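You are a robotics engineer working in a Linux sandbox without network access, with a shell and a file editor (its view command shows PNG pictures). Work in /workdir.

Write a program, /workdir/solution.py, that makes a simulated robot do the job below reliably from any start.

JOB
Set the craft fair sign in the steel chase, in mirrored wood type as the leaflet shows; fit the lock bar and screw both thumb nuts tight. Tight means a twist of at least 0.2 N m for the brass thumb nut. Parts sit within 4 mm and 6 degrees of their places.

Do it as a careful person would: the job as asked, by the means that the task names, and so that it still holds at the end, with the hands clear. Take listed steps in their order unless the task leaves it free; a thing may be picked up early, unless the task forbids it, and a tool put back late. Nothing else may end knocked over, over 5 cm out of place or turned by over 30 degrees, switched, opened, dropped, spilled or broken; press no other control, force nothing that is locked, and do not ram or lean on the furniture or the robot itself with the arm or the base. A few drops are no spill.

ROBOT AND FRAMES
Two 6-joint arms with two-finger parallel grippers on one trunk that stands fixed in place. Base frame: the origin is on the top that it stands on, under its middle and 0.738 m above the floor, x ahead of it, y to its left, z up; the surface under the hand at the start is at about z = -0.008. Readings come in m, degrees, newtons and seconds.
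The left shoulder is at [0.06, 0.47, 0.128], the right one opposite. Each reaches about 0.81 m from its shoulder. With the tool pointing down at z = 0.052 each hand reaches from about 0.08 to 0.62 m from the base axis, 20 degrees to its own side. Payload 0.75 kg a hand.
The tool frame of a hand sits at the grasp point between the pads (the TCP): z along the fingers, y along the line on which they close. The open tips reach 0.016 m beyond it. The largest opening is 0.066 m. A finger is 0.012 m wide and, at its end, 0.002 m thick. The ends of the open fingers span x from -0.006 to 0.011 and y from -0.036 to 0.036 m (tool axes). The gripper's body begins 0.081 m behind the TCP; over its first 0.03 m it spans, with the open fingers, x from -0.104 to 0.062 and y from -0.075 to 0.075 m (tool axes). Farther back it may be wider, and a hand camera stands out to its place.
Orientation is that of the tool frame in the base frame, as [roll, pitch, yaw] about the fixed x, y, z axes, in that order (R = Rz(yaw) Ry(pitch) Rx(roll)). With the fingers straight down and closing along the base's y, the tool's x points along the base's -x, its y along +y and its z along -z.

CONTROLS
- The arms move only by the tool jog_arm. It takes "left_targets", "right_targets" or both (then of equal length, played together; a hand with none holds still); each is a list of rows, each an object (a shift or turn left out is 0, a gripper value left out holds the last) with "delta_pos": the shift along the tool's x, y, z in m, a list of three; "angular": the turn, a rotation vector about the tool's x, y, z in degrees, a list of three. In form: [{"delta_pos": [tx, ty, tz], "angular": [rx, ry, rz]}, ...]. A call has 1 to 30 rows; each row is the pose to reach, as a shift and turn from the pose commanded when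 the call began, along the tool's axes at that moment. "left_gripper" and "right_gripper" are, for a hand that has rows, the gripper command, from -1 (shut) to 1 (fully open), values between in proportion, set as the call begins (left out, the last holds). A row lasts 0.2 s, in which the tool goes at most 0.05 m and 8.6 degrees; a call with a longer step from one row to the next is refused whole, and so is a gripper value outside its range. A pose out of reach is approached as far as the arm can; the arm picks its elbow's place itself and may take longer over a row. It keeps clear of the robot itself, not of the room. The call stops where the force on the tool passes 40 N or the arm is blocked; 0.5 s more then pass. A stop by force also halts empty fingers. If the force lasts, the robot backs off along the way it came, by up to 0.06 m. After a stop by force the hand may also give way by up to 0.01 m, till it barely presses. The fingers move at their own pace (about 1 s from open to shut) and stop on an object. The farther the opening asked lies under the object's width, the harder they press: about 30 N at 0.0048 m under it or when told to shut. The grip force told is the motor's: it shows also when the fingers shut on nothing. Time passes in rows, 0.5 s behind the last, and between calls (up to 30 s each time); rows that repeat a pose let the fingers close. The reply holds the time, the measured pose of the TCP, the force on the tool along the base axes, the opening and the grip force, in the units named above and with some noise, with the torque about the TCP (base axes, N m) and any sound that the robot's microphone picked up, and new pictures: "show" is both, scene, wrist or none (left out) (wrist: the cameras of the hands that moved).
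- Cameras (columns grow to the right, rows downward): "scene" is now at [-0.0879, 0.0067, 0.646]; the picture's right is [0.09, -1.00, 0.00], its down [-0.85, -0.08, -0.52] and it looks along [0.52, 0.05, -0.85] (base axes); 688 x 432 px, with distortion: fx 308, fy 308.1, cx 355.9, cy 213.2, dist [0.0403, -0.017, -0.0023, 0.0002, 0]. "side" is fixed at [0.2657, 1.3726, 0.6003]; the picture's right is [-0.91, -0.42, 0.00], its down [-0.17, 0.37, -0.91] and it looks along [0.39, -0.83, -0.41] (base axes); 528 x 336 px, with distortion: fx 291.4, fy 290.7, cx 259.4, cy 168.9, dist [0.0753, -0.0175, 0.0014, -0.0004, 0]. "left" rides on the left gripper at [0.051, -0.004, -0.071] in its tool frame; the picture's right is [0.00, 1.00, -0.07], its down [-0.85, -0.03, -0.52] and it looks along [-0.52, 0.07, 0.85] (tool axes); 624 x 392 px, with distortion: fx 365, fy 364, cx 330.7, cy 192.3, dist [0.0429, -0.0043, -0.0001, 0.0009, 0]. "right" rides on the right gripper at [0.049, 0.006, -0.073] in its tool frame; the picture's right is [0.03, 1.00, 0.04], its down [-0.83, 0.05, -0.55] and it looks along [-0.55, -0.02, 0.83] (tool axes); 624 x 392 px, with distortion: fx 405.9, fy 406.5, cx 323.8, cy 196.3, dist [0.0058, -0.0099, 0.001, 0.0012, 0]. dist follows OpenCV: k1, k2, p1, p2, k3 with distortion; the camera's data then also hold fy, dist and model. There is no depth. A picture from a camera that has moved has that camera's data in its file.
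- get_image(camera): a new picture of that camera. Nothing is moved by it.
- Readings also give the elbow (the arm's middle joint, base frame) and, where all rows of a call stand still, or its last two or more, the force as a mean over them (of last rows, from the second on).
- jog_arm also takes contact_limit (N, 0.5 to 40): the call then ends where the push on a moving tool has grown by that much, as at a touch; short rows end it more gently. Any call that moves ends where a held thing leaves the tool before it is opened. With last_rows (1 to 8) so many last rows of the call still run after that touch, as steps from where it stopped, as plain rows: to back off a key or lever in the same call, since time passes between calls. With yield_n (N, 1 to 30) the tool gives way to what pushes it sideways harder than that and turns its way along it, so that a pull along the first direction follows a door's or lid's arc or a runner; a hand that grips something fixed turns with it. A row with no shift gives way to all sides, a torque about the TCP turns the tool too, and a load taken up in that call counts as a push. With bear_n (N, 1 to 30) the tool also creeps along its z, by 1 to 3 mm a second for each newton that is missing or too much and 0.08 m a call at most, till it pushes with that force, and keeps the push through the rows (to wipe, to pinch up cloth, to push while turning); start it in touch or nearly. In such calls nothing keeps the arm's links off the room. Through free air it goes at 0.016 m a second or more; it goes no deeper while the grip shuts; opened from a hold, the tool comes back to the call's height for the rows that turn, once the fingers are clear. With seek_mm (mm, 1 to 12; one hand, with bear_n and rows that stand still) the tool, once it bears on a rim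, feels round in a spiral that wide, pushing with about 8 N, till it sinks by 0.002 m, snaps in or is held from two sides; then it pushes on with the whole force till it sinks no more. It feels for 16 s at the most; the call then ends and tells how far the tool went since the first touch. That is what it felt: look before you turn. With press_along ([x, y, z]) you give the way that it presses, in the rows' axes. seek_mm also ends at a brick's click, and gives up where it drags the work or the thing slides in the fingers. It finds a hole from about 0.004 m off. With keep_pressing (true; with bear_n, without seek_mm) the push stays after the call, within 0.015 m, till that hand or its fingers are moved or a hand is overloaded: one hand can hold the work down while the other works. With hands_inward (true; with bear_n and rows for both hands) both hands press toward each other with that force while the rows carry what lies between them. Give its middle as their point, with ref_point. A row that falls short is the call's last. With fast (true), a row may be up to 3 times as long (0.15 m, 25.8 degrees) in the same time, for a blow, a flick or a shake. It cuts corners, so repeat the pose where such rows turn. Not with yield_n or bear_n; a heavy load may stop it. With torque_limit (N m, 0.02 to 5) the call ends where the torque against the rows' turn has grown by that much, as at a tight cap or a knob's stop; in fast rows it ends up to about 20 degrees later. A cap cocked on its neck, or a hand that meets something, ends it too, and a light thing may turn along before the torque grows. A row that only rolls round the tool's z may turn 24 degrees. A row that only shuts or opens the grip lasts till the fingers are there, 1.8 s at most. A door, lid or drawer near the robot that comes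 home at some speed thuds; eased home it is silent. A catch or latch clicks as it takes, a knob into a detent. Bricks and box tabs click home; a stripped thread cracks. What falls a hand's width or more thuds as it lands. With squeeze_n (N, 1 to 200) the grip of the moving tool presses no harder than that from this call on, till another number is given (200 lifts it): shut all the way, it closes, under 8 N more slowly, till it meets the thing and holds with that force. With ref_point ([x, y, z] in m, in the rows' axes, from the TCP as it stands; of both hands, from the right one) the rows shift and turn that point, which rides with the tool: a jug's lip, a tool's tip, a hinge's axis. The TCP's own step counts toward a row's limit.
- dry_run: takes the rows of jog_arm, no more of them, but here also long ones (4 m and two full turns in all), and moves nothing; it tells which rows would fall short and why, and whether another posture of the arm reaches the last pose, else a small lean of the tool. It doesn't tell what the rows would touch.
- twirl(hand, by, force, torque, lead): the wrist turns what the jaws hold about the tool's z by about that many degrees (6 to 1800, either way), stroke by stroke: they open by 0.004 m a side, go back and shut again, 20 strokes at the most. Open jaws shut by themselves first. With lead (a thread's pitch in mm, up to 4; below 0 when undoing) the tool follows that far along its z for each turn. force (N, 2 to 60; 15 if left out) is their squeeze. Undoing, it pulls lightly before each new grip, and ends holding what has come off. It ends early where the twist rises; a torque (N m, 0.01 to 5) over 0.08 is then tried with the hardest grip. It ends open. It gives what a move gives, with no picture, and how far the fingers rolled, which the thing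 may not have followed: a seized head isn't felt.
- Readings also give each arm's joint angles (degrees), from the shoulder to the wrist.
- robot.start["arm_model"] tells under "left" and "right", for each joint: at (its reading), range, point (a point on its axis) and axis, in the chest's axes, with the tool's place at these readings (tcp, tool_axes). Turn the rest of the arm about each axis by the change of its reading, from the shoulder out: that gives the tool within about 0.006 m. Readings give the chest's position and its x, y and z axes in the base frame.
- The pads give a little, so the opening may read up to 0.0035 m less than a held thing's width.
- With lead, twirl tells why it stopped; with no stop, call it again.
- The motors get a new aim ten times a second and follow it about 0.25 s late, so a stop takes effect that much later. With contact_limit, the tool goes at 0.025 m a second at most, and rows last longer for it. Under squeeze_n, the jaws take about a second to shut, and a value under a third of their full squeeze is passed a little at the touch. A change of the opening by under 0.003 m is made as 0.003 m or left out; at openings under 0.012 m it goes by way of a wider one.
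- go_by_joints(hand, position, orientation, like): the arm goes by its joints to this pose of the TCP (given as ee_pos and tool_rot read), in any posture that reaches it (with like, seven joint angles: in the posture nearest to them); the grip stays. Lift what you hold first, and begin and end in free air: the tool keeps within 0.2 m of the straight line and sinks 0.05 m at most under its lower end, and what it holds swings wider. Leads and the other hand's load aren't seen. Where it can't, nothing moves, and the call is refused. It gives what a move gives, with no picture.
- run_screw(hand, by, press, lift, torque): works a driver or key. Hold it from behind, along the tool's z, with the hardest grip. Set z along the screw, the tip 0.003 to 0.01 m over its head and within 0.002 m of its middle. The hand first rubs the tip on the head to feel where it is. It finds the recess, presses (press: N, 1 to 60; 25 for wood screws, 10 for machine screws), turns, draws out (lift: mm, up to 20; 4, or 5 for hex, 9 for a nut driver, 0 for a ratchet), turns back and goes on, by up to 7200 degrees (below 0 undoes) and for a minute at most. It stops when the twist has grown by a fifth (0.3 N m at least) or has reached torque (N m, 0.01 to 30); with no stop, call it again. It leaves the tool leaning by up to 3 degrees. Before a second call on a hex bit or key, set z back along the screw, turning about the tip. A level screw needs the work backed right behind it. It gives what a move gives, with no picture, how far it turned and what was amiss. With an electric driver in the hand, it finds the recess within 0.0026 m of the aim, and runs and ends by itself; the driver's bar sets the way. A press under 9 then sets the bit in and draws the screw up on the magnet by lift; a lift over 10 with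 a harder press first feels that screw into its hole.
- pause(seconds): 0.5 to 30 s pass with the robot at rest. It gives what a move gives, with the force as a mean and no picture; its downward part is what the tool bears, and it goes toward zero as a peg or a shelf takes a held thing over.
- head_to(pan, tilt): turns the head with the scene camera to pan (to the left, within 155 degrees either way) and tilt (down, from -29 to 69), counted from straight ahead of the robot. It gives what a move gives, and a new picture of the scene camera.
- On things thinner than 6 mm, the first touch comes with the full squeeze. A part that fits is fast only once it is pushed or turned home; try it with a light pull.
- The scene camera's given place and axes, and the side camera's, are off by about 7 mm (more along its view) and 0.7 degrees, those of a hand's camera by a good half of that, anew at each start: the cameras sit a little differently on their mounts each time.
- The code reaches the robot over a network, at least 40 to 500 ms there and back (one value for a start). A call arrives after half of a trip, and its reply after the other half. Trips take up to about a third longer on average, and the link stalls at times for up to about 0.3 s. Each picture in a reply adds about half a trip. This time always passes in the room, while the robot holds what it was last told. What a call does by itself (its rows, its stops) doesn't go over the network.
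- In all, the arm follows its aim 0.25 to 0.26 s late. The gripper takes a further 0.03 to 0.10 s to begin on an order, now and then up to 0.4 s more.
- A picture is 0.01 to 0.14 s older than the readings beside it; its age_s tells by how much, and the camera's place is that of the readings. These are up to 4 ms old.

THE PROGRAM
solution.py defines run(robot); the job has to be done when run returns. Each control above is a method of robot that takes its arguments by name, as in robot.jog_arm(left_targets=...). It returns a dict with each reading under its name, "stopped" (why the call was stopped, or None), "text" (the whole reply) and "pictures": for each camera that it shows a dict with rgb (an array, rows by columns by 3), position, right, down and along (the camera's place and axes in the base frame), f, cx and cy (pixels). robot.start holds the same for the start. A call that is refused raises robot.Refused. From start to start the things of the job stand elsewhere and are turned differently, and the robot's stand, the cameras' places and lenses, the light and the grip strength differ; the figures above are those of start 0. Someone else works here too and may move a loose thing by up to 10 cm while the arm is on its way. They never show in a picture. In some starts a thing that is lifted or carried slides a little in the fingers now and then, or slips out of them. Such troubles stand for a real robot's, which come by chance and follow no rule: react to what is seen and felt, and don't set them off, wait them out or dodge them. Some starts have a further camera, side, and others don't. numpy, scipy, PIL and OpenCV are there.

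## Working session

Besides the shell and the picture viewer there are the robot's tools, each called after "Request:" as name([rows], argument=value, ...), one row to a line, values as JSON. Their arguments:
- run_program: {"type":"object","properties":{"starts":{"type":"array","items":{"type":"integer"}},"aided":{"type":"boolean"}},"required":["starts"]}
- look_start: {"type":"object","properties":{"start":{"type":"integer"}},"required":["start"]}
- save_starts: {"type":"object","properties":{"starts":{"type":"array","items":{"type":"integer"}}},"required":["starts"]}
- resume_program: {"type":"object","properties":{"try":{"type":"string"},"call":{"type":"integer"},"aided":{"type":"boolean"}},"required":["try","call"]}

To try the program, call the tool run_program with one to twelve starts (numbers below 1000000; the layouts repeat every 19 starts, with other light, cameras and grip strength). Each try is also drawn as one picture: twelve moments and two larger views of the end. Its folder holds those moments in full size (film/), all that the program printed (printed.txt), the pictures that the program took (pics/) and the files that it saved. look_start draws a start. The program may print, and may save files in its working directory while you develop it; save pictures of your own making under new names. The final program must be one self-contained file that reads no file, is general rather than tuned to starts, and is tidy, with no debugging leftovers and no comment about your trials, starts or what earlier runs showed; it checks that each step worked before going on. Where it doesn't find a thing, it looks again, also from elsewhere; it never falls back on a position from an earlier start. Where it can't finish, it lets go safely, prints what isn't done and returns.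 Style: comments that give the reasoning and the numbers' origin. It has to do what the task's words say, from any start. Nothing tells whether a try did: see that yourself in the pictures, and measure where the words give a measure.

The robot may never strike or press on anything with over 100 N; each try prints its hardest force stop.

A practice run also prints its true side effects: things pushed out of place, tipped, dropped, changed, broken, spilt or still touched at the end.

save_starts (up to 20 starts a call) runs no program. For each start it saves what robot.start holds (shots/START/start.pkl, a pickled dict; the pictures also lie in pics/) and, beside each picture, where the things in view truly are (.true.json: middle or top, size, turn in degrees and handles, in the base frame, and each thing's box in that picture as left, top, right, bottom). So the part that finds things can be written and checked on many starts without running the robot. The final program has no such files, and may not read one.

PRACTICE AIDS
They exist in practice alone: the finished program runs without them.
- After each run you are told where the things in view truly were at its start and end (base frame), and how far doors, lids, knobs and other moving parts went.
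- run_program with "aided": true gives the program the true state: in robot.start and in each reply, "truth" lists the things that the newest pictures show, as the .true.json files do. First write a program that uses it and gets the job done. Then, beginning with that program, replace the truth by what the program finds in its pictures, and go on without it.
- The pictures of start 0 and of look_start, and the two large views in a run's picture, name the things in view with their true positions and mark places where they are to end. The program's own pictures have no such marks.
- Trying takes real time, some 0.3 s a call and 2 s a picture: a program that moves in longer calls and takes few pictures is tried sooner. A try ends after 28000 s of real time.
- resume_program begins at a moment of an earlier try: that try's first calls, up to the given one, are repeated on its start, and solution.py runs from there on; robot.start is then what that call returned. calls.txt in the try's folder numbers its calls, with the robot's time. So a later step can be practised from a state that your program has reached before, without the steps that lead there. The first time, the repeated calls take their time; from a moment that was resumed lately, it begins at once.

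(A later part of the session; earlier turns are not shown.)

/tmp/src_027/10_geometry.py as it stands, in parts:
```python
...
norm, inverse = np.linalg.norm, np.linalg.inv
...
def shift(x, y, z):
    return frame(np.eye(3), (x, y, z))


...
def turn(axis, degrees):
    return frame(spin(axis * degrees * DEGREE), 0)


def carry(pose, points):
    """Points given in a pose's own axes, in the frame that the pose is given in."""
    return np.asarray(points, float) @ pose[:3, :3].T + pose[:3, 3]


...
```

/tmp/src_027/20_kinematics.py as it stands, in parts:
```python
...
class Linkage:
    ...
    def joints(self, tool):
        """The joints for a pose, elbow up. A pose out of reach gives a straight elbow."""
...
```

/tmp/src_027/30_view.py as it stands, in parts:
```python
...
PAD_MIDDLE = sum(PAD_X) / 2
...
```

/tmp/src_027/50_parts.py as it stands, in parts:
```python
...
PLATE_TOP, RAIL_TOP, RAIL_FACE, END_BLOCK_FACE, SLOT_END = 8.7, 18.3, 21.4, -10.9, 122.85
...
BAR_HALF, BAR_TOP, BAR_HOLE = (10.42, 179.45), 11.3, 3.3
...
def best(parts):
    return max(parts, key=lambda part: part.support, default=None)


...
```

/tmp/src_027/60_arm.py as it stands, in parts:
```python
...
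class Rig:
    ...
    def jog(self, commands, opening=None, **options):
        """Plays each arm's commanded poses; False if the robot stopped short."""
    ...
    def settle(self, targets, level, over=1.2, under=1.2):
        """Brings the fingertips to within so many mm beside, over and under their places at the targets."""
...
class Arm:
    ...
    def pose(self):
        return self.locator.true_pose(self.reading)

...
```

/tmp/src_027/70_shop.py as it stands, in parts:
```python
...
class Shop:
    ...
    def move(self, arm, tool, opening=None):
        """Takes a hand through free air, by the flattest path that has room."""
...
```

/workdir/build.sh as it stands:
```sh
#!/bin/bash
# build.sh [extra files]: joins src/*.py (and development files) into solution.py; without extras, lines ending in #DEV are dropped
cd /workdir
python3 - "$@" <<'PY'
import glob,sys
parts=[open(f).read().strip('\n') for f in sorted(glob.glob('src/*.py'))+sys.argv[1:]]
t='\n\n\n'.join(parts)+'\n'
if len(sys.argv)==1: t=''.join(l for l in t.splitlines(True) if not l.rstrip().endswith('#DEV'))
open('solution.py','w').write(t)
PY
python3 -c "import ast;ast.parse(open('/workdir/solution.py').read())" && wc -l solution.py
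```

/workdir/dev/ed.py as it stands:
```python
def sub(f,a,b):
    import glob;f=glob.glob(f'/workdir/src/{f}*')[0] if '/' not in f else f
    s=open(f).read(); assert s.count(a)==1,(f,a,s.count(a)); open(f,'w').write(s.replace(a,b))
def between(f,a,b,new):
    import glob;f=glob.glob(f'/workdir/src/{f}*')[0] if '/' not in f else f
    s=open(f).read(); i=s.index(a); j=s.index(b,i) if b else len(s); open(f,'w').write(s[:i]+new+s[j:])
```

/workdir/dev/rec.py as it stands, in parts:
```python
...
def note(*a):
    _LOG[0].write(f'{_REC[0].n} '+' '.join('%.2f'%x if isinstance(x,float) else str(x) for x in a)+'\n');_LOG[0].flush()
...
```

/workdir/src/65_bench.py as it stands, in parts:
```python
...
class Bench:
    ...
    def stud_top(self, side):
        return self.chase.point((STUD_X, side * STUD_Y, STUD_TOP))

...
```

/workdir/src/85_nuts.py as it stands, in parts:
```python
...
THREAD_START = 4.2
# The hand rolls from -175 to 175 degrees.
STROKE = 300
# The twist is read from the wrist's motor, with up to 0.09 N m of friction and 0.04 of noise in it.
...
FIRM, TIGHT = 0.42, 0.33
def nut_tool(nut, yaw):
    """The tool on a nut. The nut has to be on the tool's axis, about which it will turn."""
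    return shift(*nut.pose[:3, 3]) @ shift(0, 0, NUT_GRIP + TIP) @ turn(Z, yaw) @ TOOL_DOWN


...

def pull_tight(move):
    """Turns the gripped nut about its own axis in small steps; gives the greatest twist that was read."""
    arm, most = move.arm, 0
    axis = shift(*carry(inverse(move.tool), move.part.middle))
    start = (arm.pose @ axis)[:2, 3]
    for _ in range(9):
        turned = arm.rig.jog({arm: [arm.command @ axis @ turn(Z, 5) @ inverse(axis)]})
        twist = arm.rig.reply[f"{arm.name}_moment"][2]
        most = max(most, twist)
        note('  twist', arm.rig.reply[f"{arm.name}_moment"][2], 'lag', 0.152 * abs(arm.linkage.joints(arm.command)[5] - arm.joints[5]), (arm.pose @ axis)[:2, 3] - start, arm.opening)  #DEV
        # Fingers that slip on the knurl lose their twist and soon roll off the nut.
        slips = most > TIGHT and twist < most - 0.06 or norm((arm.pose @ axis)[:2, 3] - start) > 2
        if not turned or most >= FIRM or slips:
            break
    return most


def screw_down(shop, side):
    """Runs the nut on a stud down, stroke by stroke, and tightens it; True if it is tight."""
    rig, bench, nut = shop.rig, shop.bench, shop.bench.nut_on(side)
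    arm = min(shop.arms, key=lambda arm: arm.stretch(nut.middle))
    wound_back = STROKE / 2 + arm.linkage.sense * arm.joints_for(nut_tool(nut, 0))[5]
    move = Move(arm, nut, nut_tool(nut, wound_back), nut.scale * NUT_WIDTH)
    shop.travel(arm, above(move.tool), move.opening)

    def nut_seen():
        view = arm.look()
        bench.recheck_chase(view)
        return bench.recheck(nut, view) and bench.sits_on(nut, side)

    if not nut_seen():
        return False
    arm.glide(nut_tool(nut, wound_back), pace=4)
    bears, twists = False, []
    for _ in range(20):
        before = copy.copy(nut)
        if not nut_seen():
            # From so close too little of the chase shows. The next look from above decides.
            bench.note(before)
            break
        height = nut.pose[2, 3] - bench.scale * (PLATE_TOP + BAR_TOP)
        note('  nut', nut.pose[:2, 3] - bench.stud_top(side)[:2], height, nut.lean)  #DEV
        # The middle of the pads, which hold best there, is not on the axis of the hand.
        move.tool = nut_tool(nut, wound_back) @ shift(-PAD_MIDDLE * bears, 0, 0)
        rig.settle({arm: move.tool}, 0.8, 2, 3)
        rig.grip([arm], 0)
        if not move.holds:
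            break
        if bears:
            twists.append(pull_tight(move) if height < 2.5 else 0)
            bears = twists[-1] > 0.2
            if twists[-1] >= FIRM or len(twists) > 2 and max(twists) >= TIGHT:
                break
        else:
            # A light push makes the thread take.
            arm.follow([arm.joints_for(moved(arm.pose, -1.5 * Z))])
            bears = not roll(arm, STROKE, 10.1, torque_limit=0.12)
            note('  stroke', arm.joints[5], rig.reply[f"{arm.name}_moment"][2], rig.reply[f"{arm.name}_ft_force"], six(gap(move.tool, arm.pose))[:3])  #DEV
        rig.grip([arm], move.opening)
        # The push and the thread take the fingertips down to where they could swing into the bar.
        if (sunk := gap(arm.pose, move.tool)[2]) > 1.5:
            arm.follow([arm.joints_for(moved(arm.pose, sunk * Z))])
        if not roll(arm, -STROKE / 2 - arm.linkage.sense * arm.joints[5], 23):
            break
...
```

```bash
cd /workdir && cat src/75_type.py src/80_bar.py; cat runs/031_start110/notes.txt
```

```text
# ------------------------------------------------------------------------------------------------
# Setting the type
# ------------------------------------------------------------------------------------------------

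# A block is taken by its ends, with the fingertips this high up it: in the chase they are then
# 3.4 mm above the rail.
SETTING_GRIP = 13
# A hand stops up to 2 mm off its aim. So a block comes down this far from the rail and from its
# neighbour, and is then pushed as far beyond them; the arm gives by a mm for each newton.
PLAY = 3.5


def setting_move(bench, arms, block, index):
    """The best way to take a block straight to its place in the line, if there is one."""
    if block.lean > 8:
        return None
    moves = []
    for arm, flip, tilt, way in itertools.product(arms, (1, -1), (0, 10, -10, 20, -20), block.shape.ways):
        tool = tool_at(block.point((SETTING_GRIP + abs(tilt) / 20) * Z), flip * block.pose[:3, 1], tilt)
        moves.append(Move(arm, block, tool, block.scale * BLOCK_LENGTH, bench.place(index) @ turn(Z, way), bench.chase))
    if bench.block_in(index) is block:
        moves = [move for move in moves if apart(block.pose, move.target)[1] < 90]
    # With the camera over the free end of the line, the block shows better.
    moves.sort(key=lambda move: move.cost + (move.there()[:3, 0] @ bench.chase.pose[:3, 1] > 0))
    line = bench.line
    return next((move for move in moves if move.possible(bench, move.tool, line) and move.possible(bench, move.there(), line)), None)


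def over_place(bench, move, *offset):
    """The tool's pose for the block at an offset in the chase's axes, the fingers clear of the rail."""
    tips = carry(move.there(), hand_points(round(move.width))[0])[:, 2].min()
    return move.there(bench.chase.pose[:3, :3] @ offset + max(0, bench.scale * RAIL_TOP + 1.5 - tips - offset[2]) * Z)


def lower_block(shop, move, index):
    """Lowers the held block into the chase; False if it comes down on something."""
    arm, bench = move.arm, shop.bench
    pose = functools.partial(over_place, bench, move)
    neighbour = bench.block_in(index - 1) if index else None
    along = -PLAY + (min(0, bench.off_place(neighbour, index - 1)[1]) if neighbour else 0)
    arm.glide(pose(-PLAY, along, BLOCK_TOP + 5))
    shop.rig.settle({arm: pose(-PLAY, along, BLOCK_TOP + 5)}, 1.2, 3, 3)
    if index == len(LINE) - 1:
        # The last gap has under 3 mm of play. Still above the end block, the block presses the
        # line together, and then slides down along its neighbour. An arm gives way round its
        # shoulder: the left one would drag the line 2 mm off the rail, so it aims that much nearer.
        height = RAIL_TOP - PLATE_TOP + 3.5
        arm.glide(pose(-PLAY, along, height), pose(2 * (arm.side > 0) - PLAY, PLAY, height), pace=2.5)
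        along = 0.5
    arm.glide(pose(-PLAY, along, 2), pace=3)
    note('  low', move.error @ bench.chase.pose[:3, :3])  #DEV
    return move.holds and gap(pose(-PLAY, along, 2), arm.pose)[2] < 3.5


def push_home(shop, move, index):
    """Slides the held block against its neighbour, then against the rail, and sets it down."""
    pose = functools.partial(over_place, shop.bench, move)
    # Pressed together, the line creeps off the rail, so that is done only to close a gap.
    along = 1 if index < len(LINE) - 1 else -1.3
    closing = [pose(-1, PLAY, 1.5)] if along > 0 and move.error @ move.chase.pose[:3, 1] < -2 else []
    move.arm.glide(*closing, pose(PLAY, along, 1.5), pose(PLAY, along, -0.5), pace=2.5)
    note('  home', move.error @ shop.bench.chase.pose[:3, :3], shop.rig.reply[move.arm.name + '_ft_force'])  #DEV


def snug(bench, index):
    """Whether a place has its block, with no corner in the way of the bar, which has 1.3 mm to spare."""
    block = bench.block_in(index)
    if not block:
        return False
    toward_rail, along, _, degrees = bench.off_place(block, index)
    return abs(toward_rail) + block.shape.width / 2 * degrees * DEGREE < 1.1 and along > -3.5 and degrees < 3


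def in_the_way(bench, block, index):
    """What lies where a block has to come down, if anything does."""
    landing = replace(block, pose=moved(bench.place(index), bench.chase.pose[:3, :3] @ (-PLAY, -PLAY, 0)))
    others = (part for part in bench.parts if part not in (bench.chase, block, *bench.line[:index]))
    return next((part for part in others if part.distance(landing.body(6)).min() < 1), None)


def check_place(shop, index, views):
    """Measures the block in a place of the line. If the views don't show it there, it gets a look of its own."""
    bench = shop.bench
    if not bench.note_in_line(index, views) and (view := look_at_place(shop, index)):
        if not bench.note_in_line(index, [view]) and (block := bench.block_in(index)):
            bench.recheck(block, view)


def look_at_place(shop, index):
    arm = shop.look_at(shop.bench.chase.point(slot(index) + BLOCK_TOP * Z), 190)
    return arm and arm.look()


def set_block(shop, index):
    """Takes the next step toward having a place of the line filled."""
    bench = shop.bench
    shape, place = BLOCKS[LINE[index]], bench.place(index)[:3, 3]

    def loose(_views=()):
        line = bench.line
        return [block for block in bench.of(shape) if block not in line]

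    block = standing = bench.block_in(index)
    if not standing:
        # Of two like letters, a dropped one has to be found first: it may lie in the way.
        shop.search(lambda views: len(bench.of(shape)) >= LINE.count(shape.sign) and loose(), shop.last_spot)
        if not loose():
            raise Stuck(f"the {shape.name} was not found")
        block = min(loose(), key=lambda block: norm(block.middle - place))
        if obstacle := in_the_way(bench, block, index):
            note('IN THE WAY', obstacle.shape.name)  #DEV
            obstacle = look_closer(shop, obstacle)
            if move := obstacle and approach(shop, obstacle, lambda: staging_move(shop, obstacle, place, lambda *_: True)):
                stage(shop, move)
            return
    block = look_closer(shop, block)
    move = block and fetch(shop, block, place, lambda on, part: setting_move(on, shop.arms, part, index))
    if move and (bench.block_in(index) is block or bring(shop, move) and lower_block(shop, move, index)):
        push_home(shop, move, index)
        view = release(shop, move)
        for near, neighbour in enumerate(bench.line):
            if near == index or index - 2 <= near < index and neighbour and readings(neighbour, [view]):
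                check_place(shop, near, [view])
        note('  off', index, *[bench.off_place(b, k) for k, b in enumerate(bench.line) if b and index - 2 <= k <= index])  #DEV


def inspect_line(shop):
    """Measures the chase and each block of the line once more; later work may have pushed them."""
    bench = shop.bench
    views = list(filter(None, [look_at_place(shop, index) for index in (1, 4, 8)]))
    bench.refind_chase(views)
    for index in range(len(LINE)):
        check_place(shop, index, views)
    note('inspected', *[b and bench.off_place(b, k) for k, b in enumerate(bench.line)])  #DEV


def set_line(shop):
    inspected = False
    for _ in range(60):
        index = next((index for index in range(len(LINE)) if not snug(shop.bench, index)), None)
        if index is not None:
            set_block(shop, index)
            put_away(shop)
        elif inspected:
            return
        else:
            inspect_line(shop)
        inspected = index is None
    raise Stuck("the type would not go into the chase")
# ------------------------------------------------------------------------------------------------
# Fitting the lock bar
# ------------------------------------------------------------------------------------------------

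# Each hand takes the bar at one hole, so that its camera sees that hole and the chase round its
# stud. The fingertips are this high up the bar.
BAR_GRIP = 4
# Between the bar and the end blocks there is no room for a finger. So the bar is let go this high
# over the plate, with the studs right through it, and slides down the rest of the way.
BAR_DROP = RAIL_TOP - PLATE_TOP - BAR_GRIP + 2.5


def bar_seat(bench):
    return Part(BAR, bench.in_chase((STUD_X, 0, PLATE_TOP)), bench.scale)


def bar_end(bar, arm):
    """The bar with its origin at the hole on an arm's side, and y pointing out along it."""
    ends = (bar.pose @ turn(Z, way) @ shift(0, bar.scale * STUD_Y, 0) for way in (0, 180))
    return Part(BAR_END, max(ends, key=lambda end: arm.side * end[1, 3]), bar.scale)


def end_move(bench, arm, end):
    """The best way for a hand to take its end of the bar to its stud, if there is one."""
    seat = bar_end(bar_seat(bench), arm)
    tools = (tool_at(end.point((BAR_GRIP + abs(tilt) / 20) * Z), -end.pose[:3, 0], tilt) for tilt in (0, 10, -10, 20, -20))
    moves = [Move(arm, end, tool, end.scale * 2 * BAR_HALF[0], seat.pose, bench.chase) for tool in tools]
    return min((move for move in moves if move.possible(bench, move.tool, bench.of(BAR))
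                and move.possible(bench, move.there((BAR_DROP + 1) * Z), bench.of(BAR))), key=lambda move: move.cost, default=None)


def bar_moves(bench, arms, bar):
    """A move for each hand, if the bar lies flat and about along the chase, and both can get at it."""
    if bar.lean > 8 or abs(bar.pose[:3, 1] @ bench.chase.pose[:3, 1]) < np.cos(25 * DEGREE):
        return None
    moves = [end_move(bench, arm, bar_end(bar, arm)) for arm in arms]
    return moves if all(moves) else None


def bar_fitted(bench):
    return any(norm(bar.middle - bar_seat(bench).middle) < 2 for bar in bench.of(BAR))


def approach_bar(shop, moves):
    """Brings both hands over the bar and gives their moves from a close look; None if it is gone."""
    # From their parking places the hands can't cross.
    for arm in shop.arms:
        shop.park(arm)
    for move in moves:
        shop.move(move.arm, backed_off(move.tool), FULL_OPENING)
    closer = []
    for move in moves:
        view = move.arm.look()
        end = seen_again(move.part, view)
        note('  end', end and six(gap(move.part.pose, end.pose)), end and end.support)  #DEV
        closer.append(end and end_move(shop.bench, move.arm, levelled(end, view)))
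    return closer if all(closer) else None


def thread_bar(shop, moves):
    """Carries the gripped bar over the studs and lowers it onto them; False if that fails."""
    rig, rise = shop.rig, shop.bench.scale * (STUD_TOP - PLATE_TOP)
    if not (rig.glide({move.arm: [above(move.tool), move.there((rise + 20) * Z)] for move in moves})
            and all(check_grip(shop, move) for move in moves) and slip_on(shop, moves, rise, 5)):
        return False
    rig.glide({move.arm: [move.there(BAR_DROP * Z)] for move in moves}, 2)
    note('  down', *[m.error for m in moves])  #DEV
    return all(move.error[2] < BAR_DROP + 4 for move in moves)


def bar_height(shop, move):
    """How far one end of the bar on the studs is over the plate; None if it isn't there."""
    view = move.arm.look()
    shop.bench.recheck_chase(view, bar_seat(shop.bench))
    seat = bar_end(bar_seat(shop.bench), move.arm)
    end = best(fit(replace(seat, pose=moved(seat.pose, height * Z)), [view], ON_STUD) for height in range(0, 25, 4))
    note('  seated', six(gap(seat.pose, end.pose)), end.support)  #DEV
    return end.pose[2, 3] - seat.pose[2, 3] if end.support > 0.5 else None


def press_bar(shop, moves):
    """Presses down a bar that hangs on the studs, with shut fingers 22 mm inside each stud."""
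    ends = {move.arm: bar_end(bar_seat(shop.bench), move.arm) for move in moves}
    tools = {move.arm: move.there(ends[move.arm].point((-2, -22, BAR_TOP - BAR_GRIP - 3)) - move.target[:3, 3]) for move in moves}
    shop.rig.grip(shop.arms, 0)
    shop.rig.glide({arm: [above(tool), tool] for arm, tool in tools.items()}, 3)
    shop.rig.glide({arm: [above(tool)] for arm, tool in tools.items()})
    shop.rig.grip(shop.arms, FULL_OPENING)


def fit_bar(shop):
    """Takes the next step toward having the bar on the studs."""
    bench = shop.bench
    if not bench.of(BAR):
        bench.parts += filter(None, [shop.search(lambda views: find_bar(views, bench.scale), shop.last_spot)])
    if not bench.of(BAR):
        raise Stuck("the lock bar was not found")
    bar = bench.of(BAR)[0]

    def both_hands(on, part):
        return bar_moves(on, shop.arms, part)

    if not (moves := both_hands(bench, bar)):
        if move := approach(shop, bar, lambda: staging_move(shop, bar, bar_seat(bench).middle, both_hands)):
            stage(shop, move)
        return
    moves = approach_bar(shop, moves)
    bench.strike(bar)
    if moves and take(shop, *moves) and thread_bar(shop, moves):
        let_go(shop, *moves)
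        for _ in range(3):
            heights = [bar_height(shop, move) for move in moves]
            if None in heights:
                break
            if max(heights) < 2:
                bench.note(bar_seat(bench))
                break
            press_bar(shop, moves)
4 start [135.0, 158.0]
21   chase [-0.13 -0.34  0.03] 0.67 28
21 did 2.80 2 0.17/22.5 0.26/22.5 0.27/22.5 0.33/22.5 0.27/22.7 0.30/23.0 0.26/23.0 0.29/23.2 0.27/23.2 0.25/23.5 [0.11 2.16] [133.0, 158.0]
36   chase [-0.09 -0.04  0.01] 0.65 30
36 did 2.80 0.40 0.23/22.5 0.29/22.5 0.32/22.5 0.38/22.5 0.39/22.7 0.32/23.0 0.33/23.0 0.20/23.2 0.24/23.2 0.27/23.5 [0.11 1.54] [131.0, 158.0]
52   chase [ 0.01 -0.01 -0.  ] 0.67 27
52 did 2.80 0.10 0.20/22.5 0.25/22.5 0.29/22.5 0.37/22.5 0.39/22.5 0.41/22.7 0.32/22.7 0.24/23.0 0.28/23.0 0.28/23.2 [0.11 0.66] [126.0, 158.0]
71   chase [ 0.52  0.06 -0.03] 0.50 32
71 did 1 0.40 0.15/22.5 0.24/22.5 0.27/22.5 0.38/22.5 0.37/22.7 0.30/22.7 0.23/23.0 0.23/23.0 0.21/23.0 0.15/23.2 [-0.78 -1.92] [124.0, 158.0]
87   chase [ 0.43  0.12 -0.04] 0.48 30
87 did 4.50 0.40 0.22/22.5 0.25/22.5 0.30/22.5 0.37/22.5 0.38/22.7 0.29/23.0 0.37/23.0 0.31/23.2 0.31/23.2 0.22/23.5 [0.27 0.8 ] [123.0, 158.0]
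94 start [158.0]
109   chase [-0.04 -0.    0.11] 0.92 55
109 did 2.80 2 0.01/22.7 0.12/22.5 0.19/22.5 0.23/22.5 0.29/22.5 0.30/22.5 0.29/22.7 0.25/23.0 0.29/23.0 0.21/23.2 [2.   1.82] [157.0]
128   chase [-0.19 -0.    0.05] 0.94 53
128 did 2.80 0.40 -0.02/22.7 0.07/22.7 0.12/22.5 0.18/22.5 0.27/22.5 0.32/22.5 0.37/22.5 0.24/23.0 0.30/23.0 0.27/23.0 [1.43 1.27] [155.0]
147   chase [-0.07 -0.    0.  ] 0.93 51
147 did 2.80 0.10 0.04/22.7 0.05/22.5 0.13/22.5 0.15/22.5 0.24/22.5 0.25/22.5 0.32/22.5 0.34/22.7 0.31/22.7 0.26/23.0 [0.75 0.39] [151.0]
166   chase [ 0.17  0.   -0.07] 0.89 49
166 did 1 0.40 0.04/22.7 0.09/22.5 0.13/22.5 0.19/22.5 0.26/22.5 0.32/22.5 0.31/22.7 0.27/23.0 0.25/23.0 0.25/23.2 [2.08 1.09] [149.0]
183   chase [ 0.27  0.   -0.12] 0.91 80
183 did 4.50 0.40 0.09/22.7 0.03/22.5 0.16/22.5 0.18/22.5 0.16/22.5 0.26/22.5 0.33/22.5 0.26/22.7 0.23/23.0 0.27/23.0 [2.33 1.42] [148.0]
186 end: sim 1590.80 real 557.37 cpu 3.14
```

```bash
cd /workdir && cat dev/t_pull.py; for s in 110 97 105; do echo == $s; grep -E "twist|stroke|  nut|stop" runs/028_start$s/notes.txt | cut -c1-170 | tail -42; done
```

```text
exec(open('/workdir/dev/lib.py').read())
import re
from multiprocessing import Pool
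def one(d):
    run=os.path.basename(d);L=[l.split() for l in open(d+'/notes.txt',errors='ignore')]
    tw=[(int(l[0]),float(l[2]),float(l[4])) for l in L if len(l)>2 and l[1]=='twist']
    if not tw: return []
    at=replay(run);out=[];groups=[]
    for t in tw:
        if groups and groups[-1][-1][0]==t[0]-1: groups[-1].append(t)
        else: groups.append([t])
    for g in groups:
        n=g[0][0];name,k,r=at.R[n];h='left' if 'left_targets' in k else 'right'
        shop=at.shop(n-1);arm=shop.arms[h=='right'];tip=carry(arm.pose,FINGERTIP)
        nut=min(shop.bench.of(NUT),key=lambda p:norm(p.middle-tip))
        g=np.array(g);off=np.mean(g[:,2]-g[:,1])
        loc=carry(inverse(arm.pose),nut.middle)
        out.append((run,n,h,at.R[n-1][2][h+'_grasp_force'],tip[2]-shop.bench.scale*(PLATE_TOP+BAR_TOP),loc[0],loc[1],g[:,2].max()-off,g[-1,2]<g[:,2].max()-.01,len(g)))
    return out
if __name__=='__main__':
    with Pool(4) as p: R=sum(p.map(one,sorted(glob.glob('/workdir/runs/02[678]_*'))),[])
    for r in sorted(R,key=lambda r:r[3]):
        if r[8]: print('%s %d %s F%.0f tipz %.1f x %.1f y %.1f peak %.2f slip %d n %d'%r)
    print('no slip', [(round(r[3]),round(r[4],1),round(r[7],2)) for r in sorted(R,key=lambda r:r[3]) if not r[8]])
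== 110
443   twist 0.16 lag 0.31 [-0.09  0.25] 23.50
444   twist 0.18 lag 0.23 [-0.18  0.63] 23.50
445   twist 0.15 lag 0.28 [-0.22  0.86] 23.20
446   twist 0.04 lag 0.16 [-0.31  1.58] 22.70
447   twist 0.12 lag 0.25 [-0.18  2.12] 22.50
482   nut [-0.04 -0.07] 5.29 0.15
485   stroke -149.49 0.05 [3.2, -5.5, 10.3] [-0.06 -0.48  0.55]
488   nut [ 0.   -0.08] 4.50 0.14
492   stroke -149.19 0.04 [1.5, -4.2, 7.4] [-0.08 -0.57 -4.76]
495   nut [ 0.02 -0.09] 3.72 0.13
501   stroke -149.69 -0.03 [2.1, -5.7, 7.6] [ 0.33 -0.23 -1.57]
504   nut [ 0.03 -0.11] 3.00 0.22
508   stroke -149.55 0.03 [1.5, -1.5, 6.0] [ 0.19 -0.54 -2.02]
511   nut [ 0.03 -0.12] 2.23 0.20
514   stroke -149.49 0.05 [0.2, -0.3, 7.8] [-0.05 -0.22 -1.93]
517   nut [-0.   -0.09] 1.35 0.19
521   stroke -149.09 0.02 [4.1, -6.2, 9.1] [-0.36 -0.33 -1.68]
524   nut [-0.05 -0.09] 0.61 0.27
529   > jog_arm stopped in row 6 (left hand): the torque grew by the amount asked; the commanded pose is now the measured one
529   stroke 115.43 -0.21 [1.6, -3.4, 0.3] [-1.24 -1.39 -3.24]
532   nut [-0.01 -0.1 ] 0.57 0.19
537   twist 0.16 lag 0.45 [-0.03  0.24] 22.50
538   twist 0.36 lag 0.56 [0.03 0.56] 22.70
539   twist 0.27 lag 0.54 [0.14 0.83] 23.00
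542   nut [-0.  -0.1] 0.49 0.23
549   twist 0.16 lag 0.39 [0.05 0.11] 22.50
550   twist 0.26 lag 0.54 [0.12 0.21] 22.50
551   twist 0.28 lag 0.53 [0.35 0.34] 23.00
552   twist 0.20 lag 0.43 [0.41 0.41] 23.20
553   twist 0.16 lag 0.41 [0.65 0.7 ] 23.50
554   twist 0.16 lag 0.35 [1.1  0.85] 23.20
555   twist -0.01 lag 0.28 [1.74 1.4 ] 23.00
558   nut [ 0.04 -0.18] 0.62 0.33
562   twist 0.13 lag 0.39 [0.06 0.11] 22.50
563   twist 0.29 lag 0.53 [0.11 0.54] 22.50
564   twist 0.26 lag 0.50 [0.35 0.86] 23.00
565   twist 0.19 lag 0.45 [0.48 1.14] 23.20
566   twist 0.16 lag 0.40 [0.3  1.15] 23.50
567   twist 0.13 lag 0.38 [0.34 1.05] 23.20
568   twist 0.08 lag 0.30 [0.7  1.19] 23.00
569   twist 0.05 lag 0.34 [1.2  1.53] 22.50
570   twist 0.24 lag 0.46 [1.71 1.68] 22.50
== 97
381   stroke -150.16 0.06 [-1.0, 1.2, 3.8] [ 0.57 -0.26  0.16]
384   nut [0.02 0.04] 1.05 0.16
387   > jog_arm stopped in row 12 (left hand): the torque grew by the amount asked; the commanded pose is now the measured one
387   stroke 45.00 -0.13 [1.1, -0.1, 0.6] [ 0.79  0.84 -0.5 ]
390   nut [0.05 0.09] 0.86 0.20
397   twist 0.36 lag 0.55 [-0.01 -0.  ] 22.40
398   twist 0.39 lag 0.58 [-0.04  0.3 ] 22.60
399   twist 0.29 lag 0.50 [0.2  0.34] 23.20
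402   nut [0.03 0.06] 0.74 0.07
406   twist 0.26 lag 0.47 [-0.01 -0.  ] 22.40
407   twist 0.37 lag 0.62 [-0.01  0.21] 22.60
408   twist 0.30 lag 0.46 [0.1  0.34] 23.20
411   nut [0.   0.05] 0.79 0.07
418   twist 0.22 lag 0.36 [-0.13 -0.12] 22.40
419   twist 0.39 lag 0.48 [-0.12 -0.86] 22.40
420   twist 0.41 lag 0.58 [-0.42 -1.54] 22.80
421   twist 0.28 lag 0.45 [-0.68 -2.7 ] 23.20
472   nut [ 0.04 -0.21] 7.00 0.31
477   stroke 149.60 0.02 [0.3, -0.1, 3.7] [ 0.35  0.02 -1.37]
480   nut [ 0.02 -0.17] 6.21 0.34
484   stroke 149.57 0.03 [-1.3, -1.4, 1.9] [ 0.28 -0.4  -2.83]
487   nut [ 0.02 -0.17] 5.45 0.32
490   stroke 149.27 0.02 [-0.1, 0.1, 6.4] [ 0.28 -0.24 -3.84]
493   nut [-0.02 -0.17] 4.61 0.29
497   stroke 149.76 0.04 [0.2, 1.1, 7.9] [0.34 0.16 0.42]
500   nut [ 0.05 -0.18] 3.86 0.32
503   stroke 149.68 0.03 [1.5, 0.7, 5.7] [0.52 0.2  0.55]
506   nut [ 0.02 -0.21] 2.97 0.34
509   stroke 149.37 0.07 [-1.8, -0.8, 3.7] [ 0.25 -0.32 -0.72]
512   nut [ 0.02 -0.19] 2.33 0.32
516   stroke 149.46 0.05 [-0.3, 0.6, 1.9] [ 0.4   0.79 -2.55]
519   nut [ 0.08 -0.14] 1.59 0.37
522   stroke 149.62 0.05 [1.1, 1.1, 5.4] [ 0.35 -0.09 -2.63]
525   nut [ 0.04 -0.17] 0.75 0.29
528   > jog_arm stopped in row 11 (right hand): the torque grew by the amount asked; the commanded pose is now the measured one
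528   stroke -54.08 -0.13 [-0.1, 0.6, 0.1] [ 0.64 -0.55 -2.3 ]
531   nut [ 0.03 -0.17] 0.53 0.34
537   twist 0.03 lag 0.23 [-0.1   0.02] 22.80
538   twist 0.13 lag 0.34 [-0.08  0.02] 22.40
539   twist 0.27 lag 0.49 [-0.1  0. ] 22.40
540   twist 0.33 lag 0.54 [-0.31  0.07] 22.40
541   twist 0.43 lag 0.61 [-0.44  0.01] 22.60
== 105
416   twist 0.01 lag 0.13 [-0.01  1.29] 23.80
417   twist 0.19 lag 0.36 [0.11 1.41] 23.80
418   twist 0.36 lag 0.47 [-0.22  1.95] 23.80
421   nut [-0.02 -0.  ] 0.87 0.09
428   twist 0.21 lag 0.35 [-0.05 -0.  ] 23.60
429   twist 0.32 lag 0.48 [-0.18 -0.02] 23.80
430   twist 0.21 lag 0.38 [-0.28  0.15] 24.10
431   twist 0.14 lag 0.28 [-0.49  0.13] 24.50
432   twist 0.18 lag 0.26 [-0.67  0.4 ] 24.50
433   twist 0.11 lag 0.22 [-0.63  0.86] 24.30
434   twist 0.07 lag 0.17 [-0.62  1.27] 23.90
435   twist 0.14 lag 0.29 [-0.75  1.7 ] 23.80
436   twist 0.29 lag 0.46 [-0.65  1.62] 23.80
484   nut [-0.02 -0.01] 6.68 0.02
488   stroke -149.46 0.06 [-2.5, 4.3, 6.4] [-0.32 -0.54 -0.43]
491   nut [-0.03  0.06] 5.69 0.09
495   stroke -149.54 -0.01 [-1.4, 2.0, 3.5] [ 0.44 -0.9  -2.68]
498   nut [-0.02 -0.  ] 4.88 0.05
501   stroke -149.61 0.02 [-0.6, 2.1, 3.3] [ 0.73 -0.92 -4.15]
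504   nut [0.   0.04] 4.16 0.08
509   stroke -149.35 0.05 [1.8, -4.2, 3.1] [ 0.41 -0.95 -2.3 ]
512   nut [ 0.01 -0.02] 3.35 0.04
516   stroke -149.40 0.01 [1.5, -4.1, 3.0] [ 0.52 -1.09 -4.48]
519   nut [0.02 0.02] 2.61 0.08
523   stroke -149.97 0.03 [-1.8, 3.8, 2.5] [-0.09 -0.65 -1.6 ]
526   nut [-0.01  0.01] 1.71 0.04
532   stroke -149.31 0.03 [-1.2, 1.6, 2.6] [ 1.7  -1.92 -4.16]
535   nut [0.03 0.  ] 0.97 0.04
539   > jog_arm stopped in row 16 (left hand): the torque grew by the amount asked; the commanded pose is now the measured one
539   stroke 9.49 -0.27 [-3.1, 6.6, 0.4] [-0.31  0.03 -1.41]
542   nut [ 0.03 -0.04] 0.71 0.05
549   twist 0.30 lag 0.61 [-0.04  0.1 ] 23.80
550   twist 0.27 lag 0.65 [ 0.02 -0.42] 23.90
551   twist 0.30 lag 0.60 [-0.09 -0.08] 24.30
552   twist 0.22 lag 0.50 [0.02 0.2 ] 24.50
553   twist 0.09 lag 0.45 [0.13 0.49] 24.50
554   twist 0.00 lag 0.35 [0.65 1.04] 24.10
555   twist -0.01 lag 0.29 [1.21 1.38] 23.80
556   twist 0.19 lag 0.51 [1.54 1.58] 23.60
559   nut [ 0.03 -0.08] 0.80 0.08
563   twist 0.25 lag 0.62 [ 0.01 -0.36] 23.60
564   twist 0.42 lag 0.66 [-0.06  0.08] 23.90
```

```bash
cd /workdir; cat dev/sum.sh; cat dev/ed.py
```

```text
#!/bin/bash
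# sum.sh run...: the notable lines of runs
for r in "$@"; do for d in /workdir/runs/$r; do echo "== $(basename $d) $(cat $d/printed.txt | cut -c1-60) | pecks $(grep -ac 'on stud' $d/notes.txt) search $(grep -ac 'search' $d/notes.txt) moves $(grep -ac ' move ' $d/notes.txt) strokes $(grep -ac 'stroke' $d/notes.txt) | $(awk '/twist/{printf "%s ",$3} /move thumb/{printf "/ "}' $d/notes.txt)"
grep -aE "GONE|PUT|MISS|  >|STUCK|WAY|SLIP|REFUSED|None|False \[ ?0\.|CHASE|Error" $d/notes.txt | grep -av "torque grew" | cut -c1-${W:-130} | head -${N:-12}; done; done
def sub(f,a,b):
    import glob;f=glob.glob(f'/workdir/src/{f}*')[0] if '/' not in f else f
    s=open(f).read(); assert s.count(a)==1,(f,a,s.count(a)); open(f,'w').write(s.replace(a,b))
def between(f,a,b,new):
    import glob;f=glob.glob(f'/workdir/src/{f}*')[0] if '/' not in f else f
    s=open(f).read(); i=s.index(a); j=s.index(b,i) if b else len(s); open(f,'w').write(s[:i]+new+s[j:])
```

```bash
cd /workdir && python3 - <<'EOF'
exec(open('dev/ed.py').read())
between('85','def pull_tight(move):','def screw_down(shop, side):','''def pull_tight(move):
    """Turns the gripped nut about its own axis till it is firm or the fingers slip, by 45 degrees at most.

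    Slipping pads ride up on the knurl's ridges, which parts the fingers, and then roll off the nut.
    They hold best just before that, and a fifth more if the turn is slow. Gives the greatest twist
    that was read, and how far the hand had turned when the pads last lay flat.
    """
    arm = move.arm
    axis = shift(*carry(inverse(move.tool), move.part.middle))
    start, narrowest, most, flat = (arm.pose @ axis)[:2, 3], arm.opening, 0, 0
    for degrees in range(3, 46, 3):
        turned = arm.rig.jog({arm: [arm.command @ axis @ turn(Z, row / 10) @ inverse(axis) for row in range(1, 31)]})
        most = max(most, arm.rig.reply[f"{arm.name}_moment"][2])
        note('  twist', arm.rig.reply[f"{arm.name}_moment"][2], 'lag', 0.152 * abs(arm.linkage.joints(arm.command)[5] - arm.joints[5]), (arm.pose @ axis)[:2, 3] - start, arm.opening)  #DEV
        if arm.opening <= narrowest:
            narrowest, flat = arm.opening, degrees
        slips = arm.opening > narrowest + 0.45 or norm((arm.pose @ axis)[:2, 3] - start) > 2
        if not turned or most >= FIRM or slips:
            break
    return most, flat


''')
sub('85','''    bears, twists = False, []
''','''    bears, ahead, twists = False, 0, []
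''')
between('85','        height = nut.pose[2, 3]','        rig.settle({arm: move.tool}','''        height = nut.pose[2, 3] - bench.scale * (PLATE_TOP + BAR_TOP)
        note('  nut', nut.pose[:2, 3] - bench.stud_top(side)[:2], height, nut.lean, [t['yaw'] for t in rig.reply.get('truth', []) if 'nut' in t['name']])  #DEV
        bears = bears and height < 2.5
        # The middle of the pads, which hold best there, is not on the axis of the hand.
        move.tool = nut_tool(nut, wound_back - ahead) @ shift(-PAD_MIDDLE, 0, 0) if bears else nut_tool(nut, wound_back)
''')
between('85','            twists.append(pull_tight(move) if','        else:\n            # A light push','''            twist, flat = pull_tight(move)
            twists.append(twist)
            if twist >= FIRM or len(twists) > 3 and max(twists) >= TIGHT:
                break
            # A nut that turned along lightly needs more strokes. Else the next pull starts just
            # before the place where the pads held best.
            bears, ahead = twist > 0.2 or flat <= KNURL, (ahead + flat - 9) % KNURL
''')
sub('85','''# The hand rolls from -175 to 175 degrees.
''','''# In fingers that slip round the nut, the opening rises and falls by a mm every so many degrees.
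KNURL = 30
# The hand rolls from -175 to 175 degrees.
''')
EOF
sed -n 48,135p src/85_nuts.py; ./build.sh dev/rec.py
```

```text
        raise Stuck("a thumb nut was not found")
    if bench.nut_on(side):
        return
    nut = look_closer(shop, min(loose(), key=lambda nut: norm(nut.middle - top) - norm(nut.middle - bench.stud_top(-side))))
    move = nut and fetch(shop, nut, top, lambda on, part: nut_move(on, shop.arms, part, side))
    if move and bring(shop, move) and slip_on(shop, [move], THREAD_START, THREAD_START):
        release(shop, move)


def roll(arm, degrees, step, **options):
    """Rolls the hand by up to step degrees a row; False if it is stopped."""
    count = int(abs(degrees) / step) + 1
    return arm.rig.jog({arm: [arm.command @ turn(Z, degrees * (row + 1) / count) for row in range(count)]}, **options)


def pull_tight(move):
    """Turns the gripped nut about its own axis till it is firm or the fingers slip, by 45 degrees at most.

    Slipping pads ride up on the knurl's ridges, which parts the fingers, and then roll off the nut.
    They hold best just before that, and a fifth more if the turn is slow. Gives the greatest twist
    that was read, and how far the hand had turned when the pads last lay flat.
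    """
    arm = move.arm
    axis = shift(*carry(inverse(move.tool), move.part.middle))
    start, narrowest, most, flat = (arm.pose @ axis)[:2, 3], arm.opening, 0, 0
    for degrees in range(3, 46, 3):
        turned = arm.rig.jog({arm: [arm.command @ axis @ turn(Z, row / 10) @ inverse(axis) for row in range(1, 31)]})
        most = max(most, arm.rig.reply[f"{arm.name}_moment"][2])
        note('  twist', arm.rig.reply[f"{arm.name}_moment"][2], 'lag', 0.152 * abs(arm.linkage.joints(arm.command)[5] - arm.joints[5]), (arm.pose @ axis)[:2, 3] - start, arm.opening)  #DEV
        if arm.opening <= narrowest:
            narrowest, flat = arm.opening, degrees
        slips = arm.opening > narrowest + 0.45 or norm((arm.pose @ axis)[:2, 3] - start) > 2
        if not turned or most >= FIRM or slips:
            break
    return most, flat


def screw_down(shop, side):
    """Runs the nut on a stud down, stroke by stroke, and tightens it; True if it is tight."""
    rig, bench, nut = shop.rig, shop.bench, shop.bench.nut_on(side)
    arm = min(shop.arms, key=lambda arm: arm.stretch(nut.middle))
    wound_back = STROKE / 2 + arm.linkage.sense * arm.joints_for(nut_tool(nut, 0))[5]
    move = Move(arm, nut, nut_tool(nut, wound_back), nut.scale * NUT_WIDTH)
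    shop.travel(arm, above(move.tool), move.opening)

    def nut_seen():
        view = arm.look()
        bench.recheck_chase(view)
        return bench.recheck(nut, view) and bench.sits_on(nut, side)

    if not nut_seen():
        return False
    arm.glide(nut_tool(nut, wound_back), pace=4)
    bears, ahead, twists = False, 0, []
    for _ in range(20):
        before = copy.copy(nut)
        if not nut_seen():
            # From so close too little of the chase shows. The next look from above decides.
            bench.note(before)
            break
        height = nut.pose[2, 3] - bench.scale * (PLATE_TOP + BAR_TOP)
        note('  nut', nut.pose[:2, 3] - bench.stud_top(side)[:2], height, nut.lean, [t['yaw'] for t in rig.reply.get('truth', []) if 'nut' in t['name']])  #DEV
        bears = bears and height < 2.5
        # The middle of the pads, which hold best there, is not on the axis of the hand.
        move.tool = nut_tool(nut, wound_back - ahead) @ shift(-PAD_MIDDLE, 0, 0) if bears else nut_tool(nut, wound_back)
        rig.settle({arm: move.tool}, 0.8, 2, 3)
        rig.grip([arm], 0)
        if not move.holds:
            break
        if bears:
            twist, flat = pull_tight(move)
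            twists.append(twist)
            if twist >= FIRM or len(twists) > 3 and max(twists) >= TIGHT:
                break
            # A nut that turned along lightly needs more strokes. Else the next pull starts just
            # before the place where the pads held best.
            bears, ahead = twist > 0.2 or flat <= KNURL, (ahead + flat - 9) % KNURL
        else:
            # A light push makes the thread take.
            arm.follow([arm.joints_for(moved(arm.pose, -1.5 * Z))])
            bears = not roll(arm, STROKE, 10.1, torque_limit=0.12)
            note('  stroke', arm.joints[5], rig.reply[f"{arm.name}_moment"][2], rig.reply[f"{arm.name}_ft_force"], six(gap(move.tool, arm.pose))[:3])  #DEV
        rig.grip([arm], move.opening)
        # The push and the thread take the fingertips down to where they could swing into the bar.
        if (sunk := gap(arm.pose, move.tool)[2]) > 1.5:
            arm.follow([arm.joints_for(moved(arm.pose, sunk * Z))])
        if not roll(arm, -STROKE / 2 - arm.linkage.sense * arm.joints[5], 23):
            break
2638 solution.py
```

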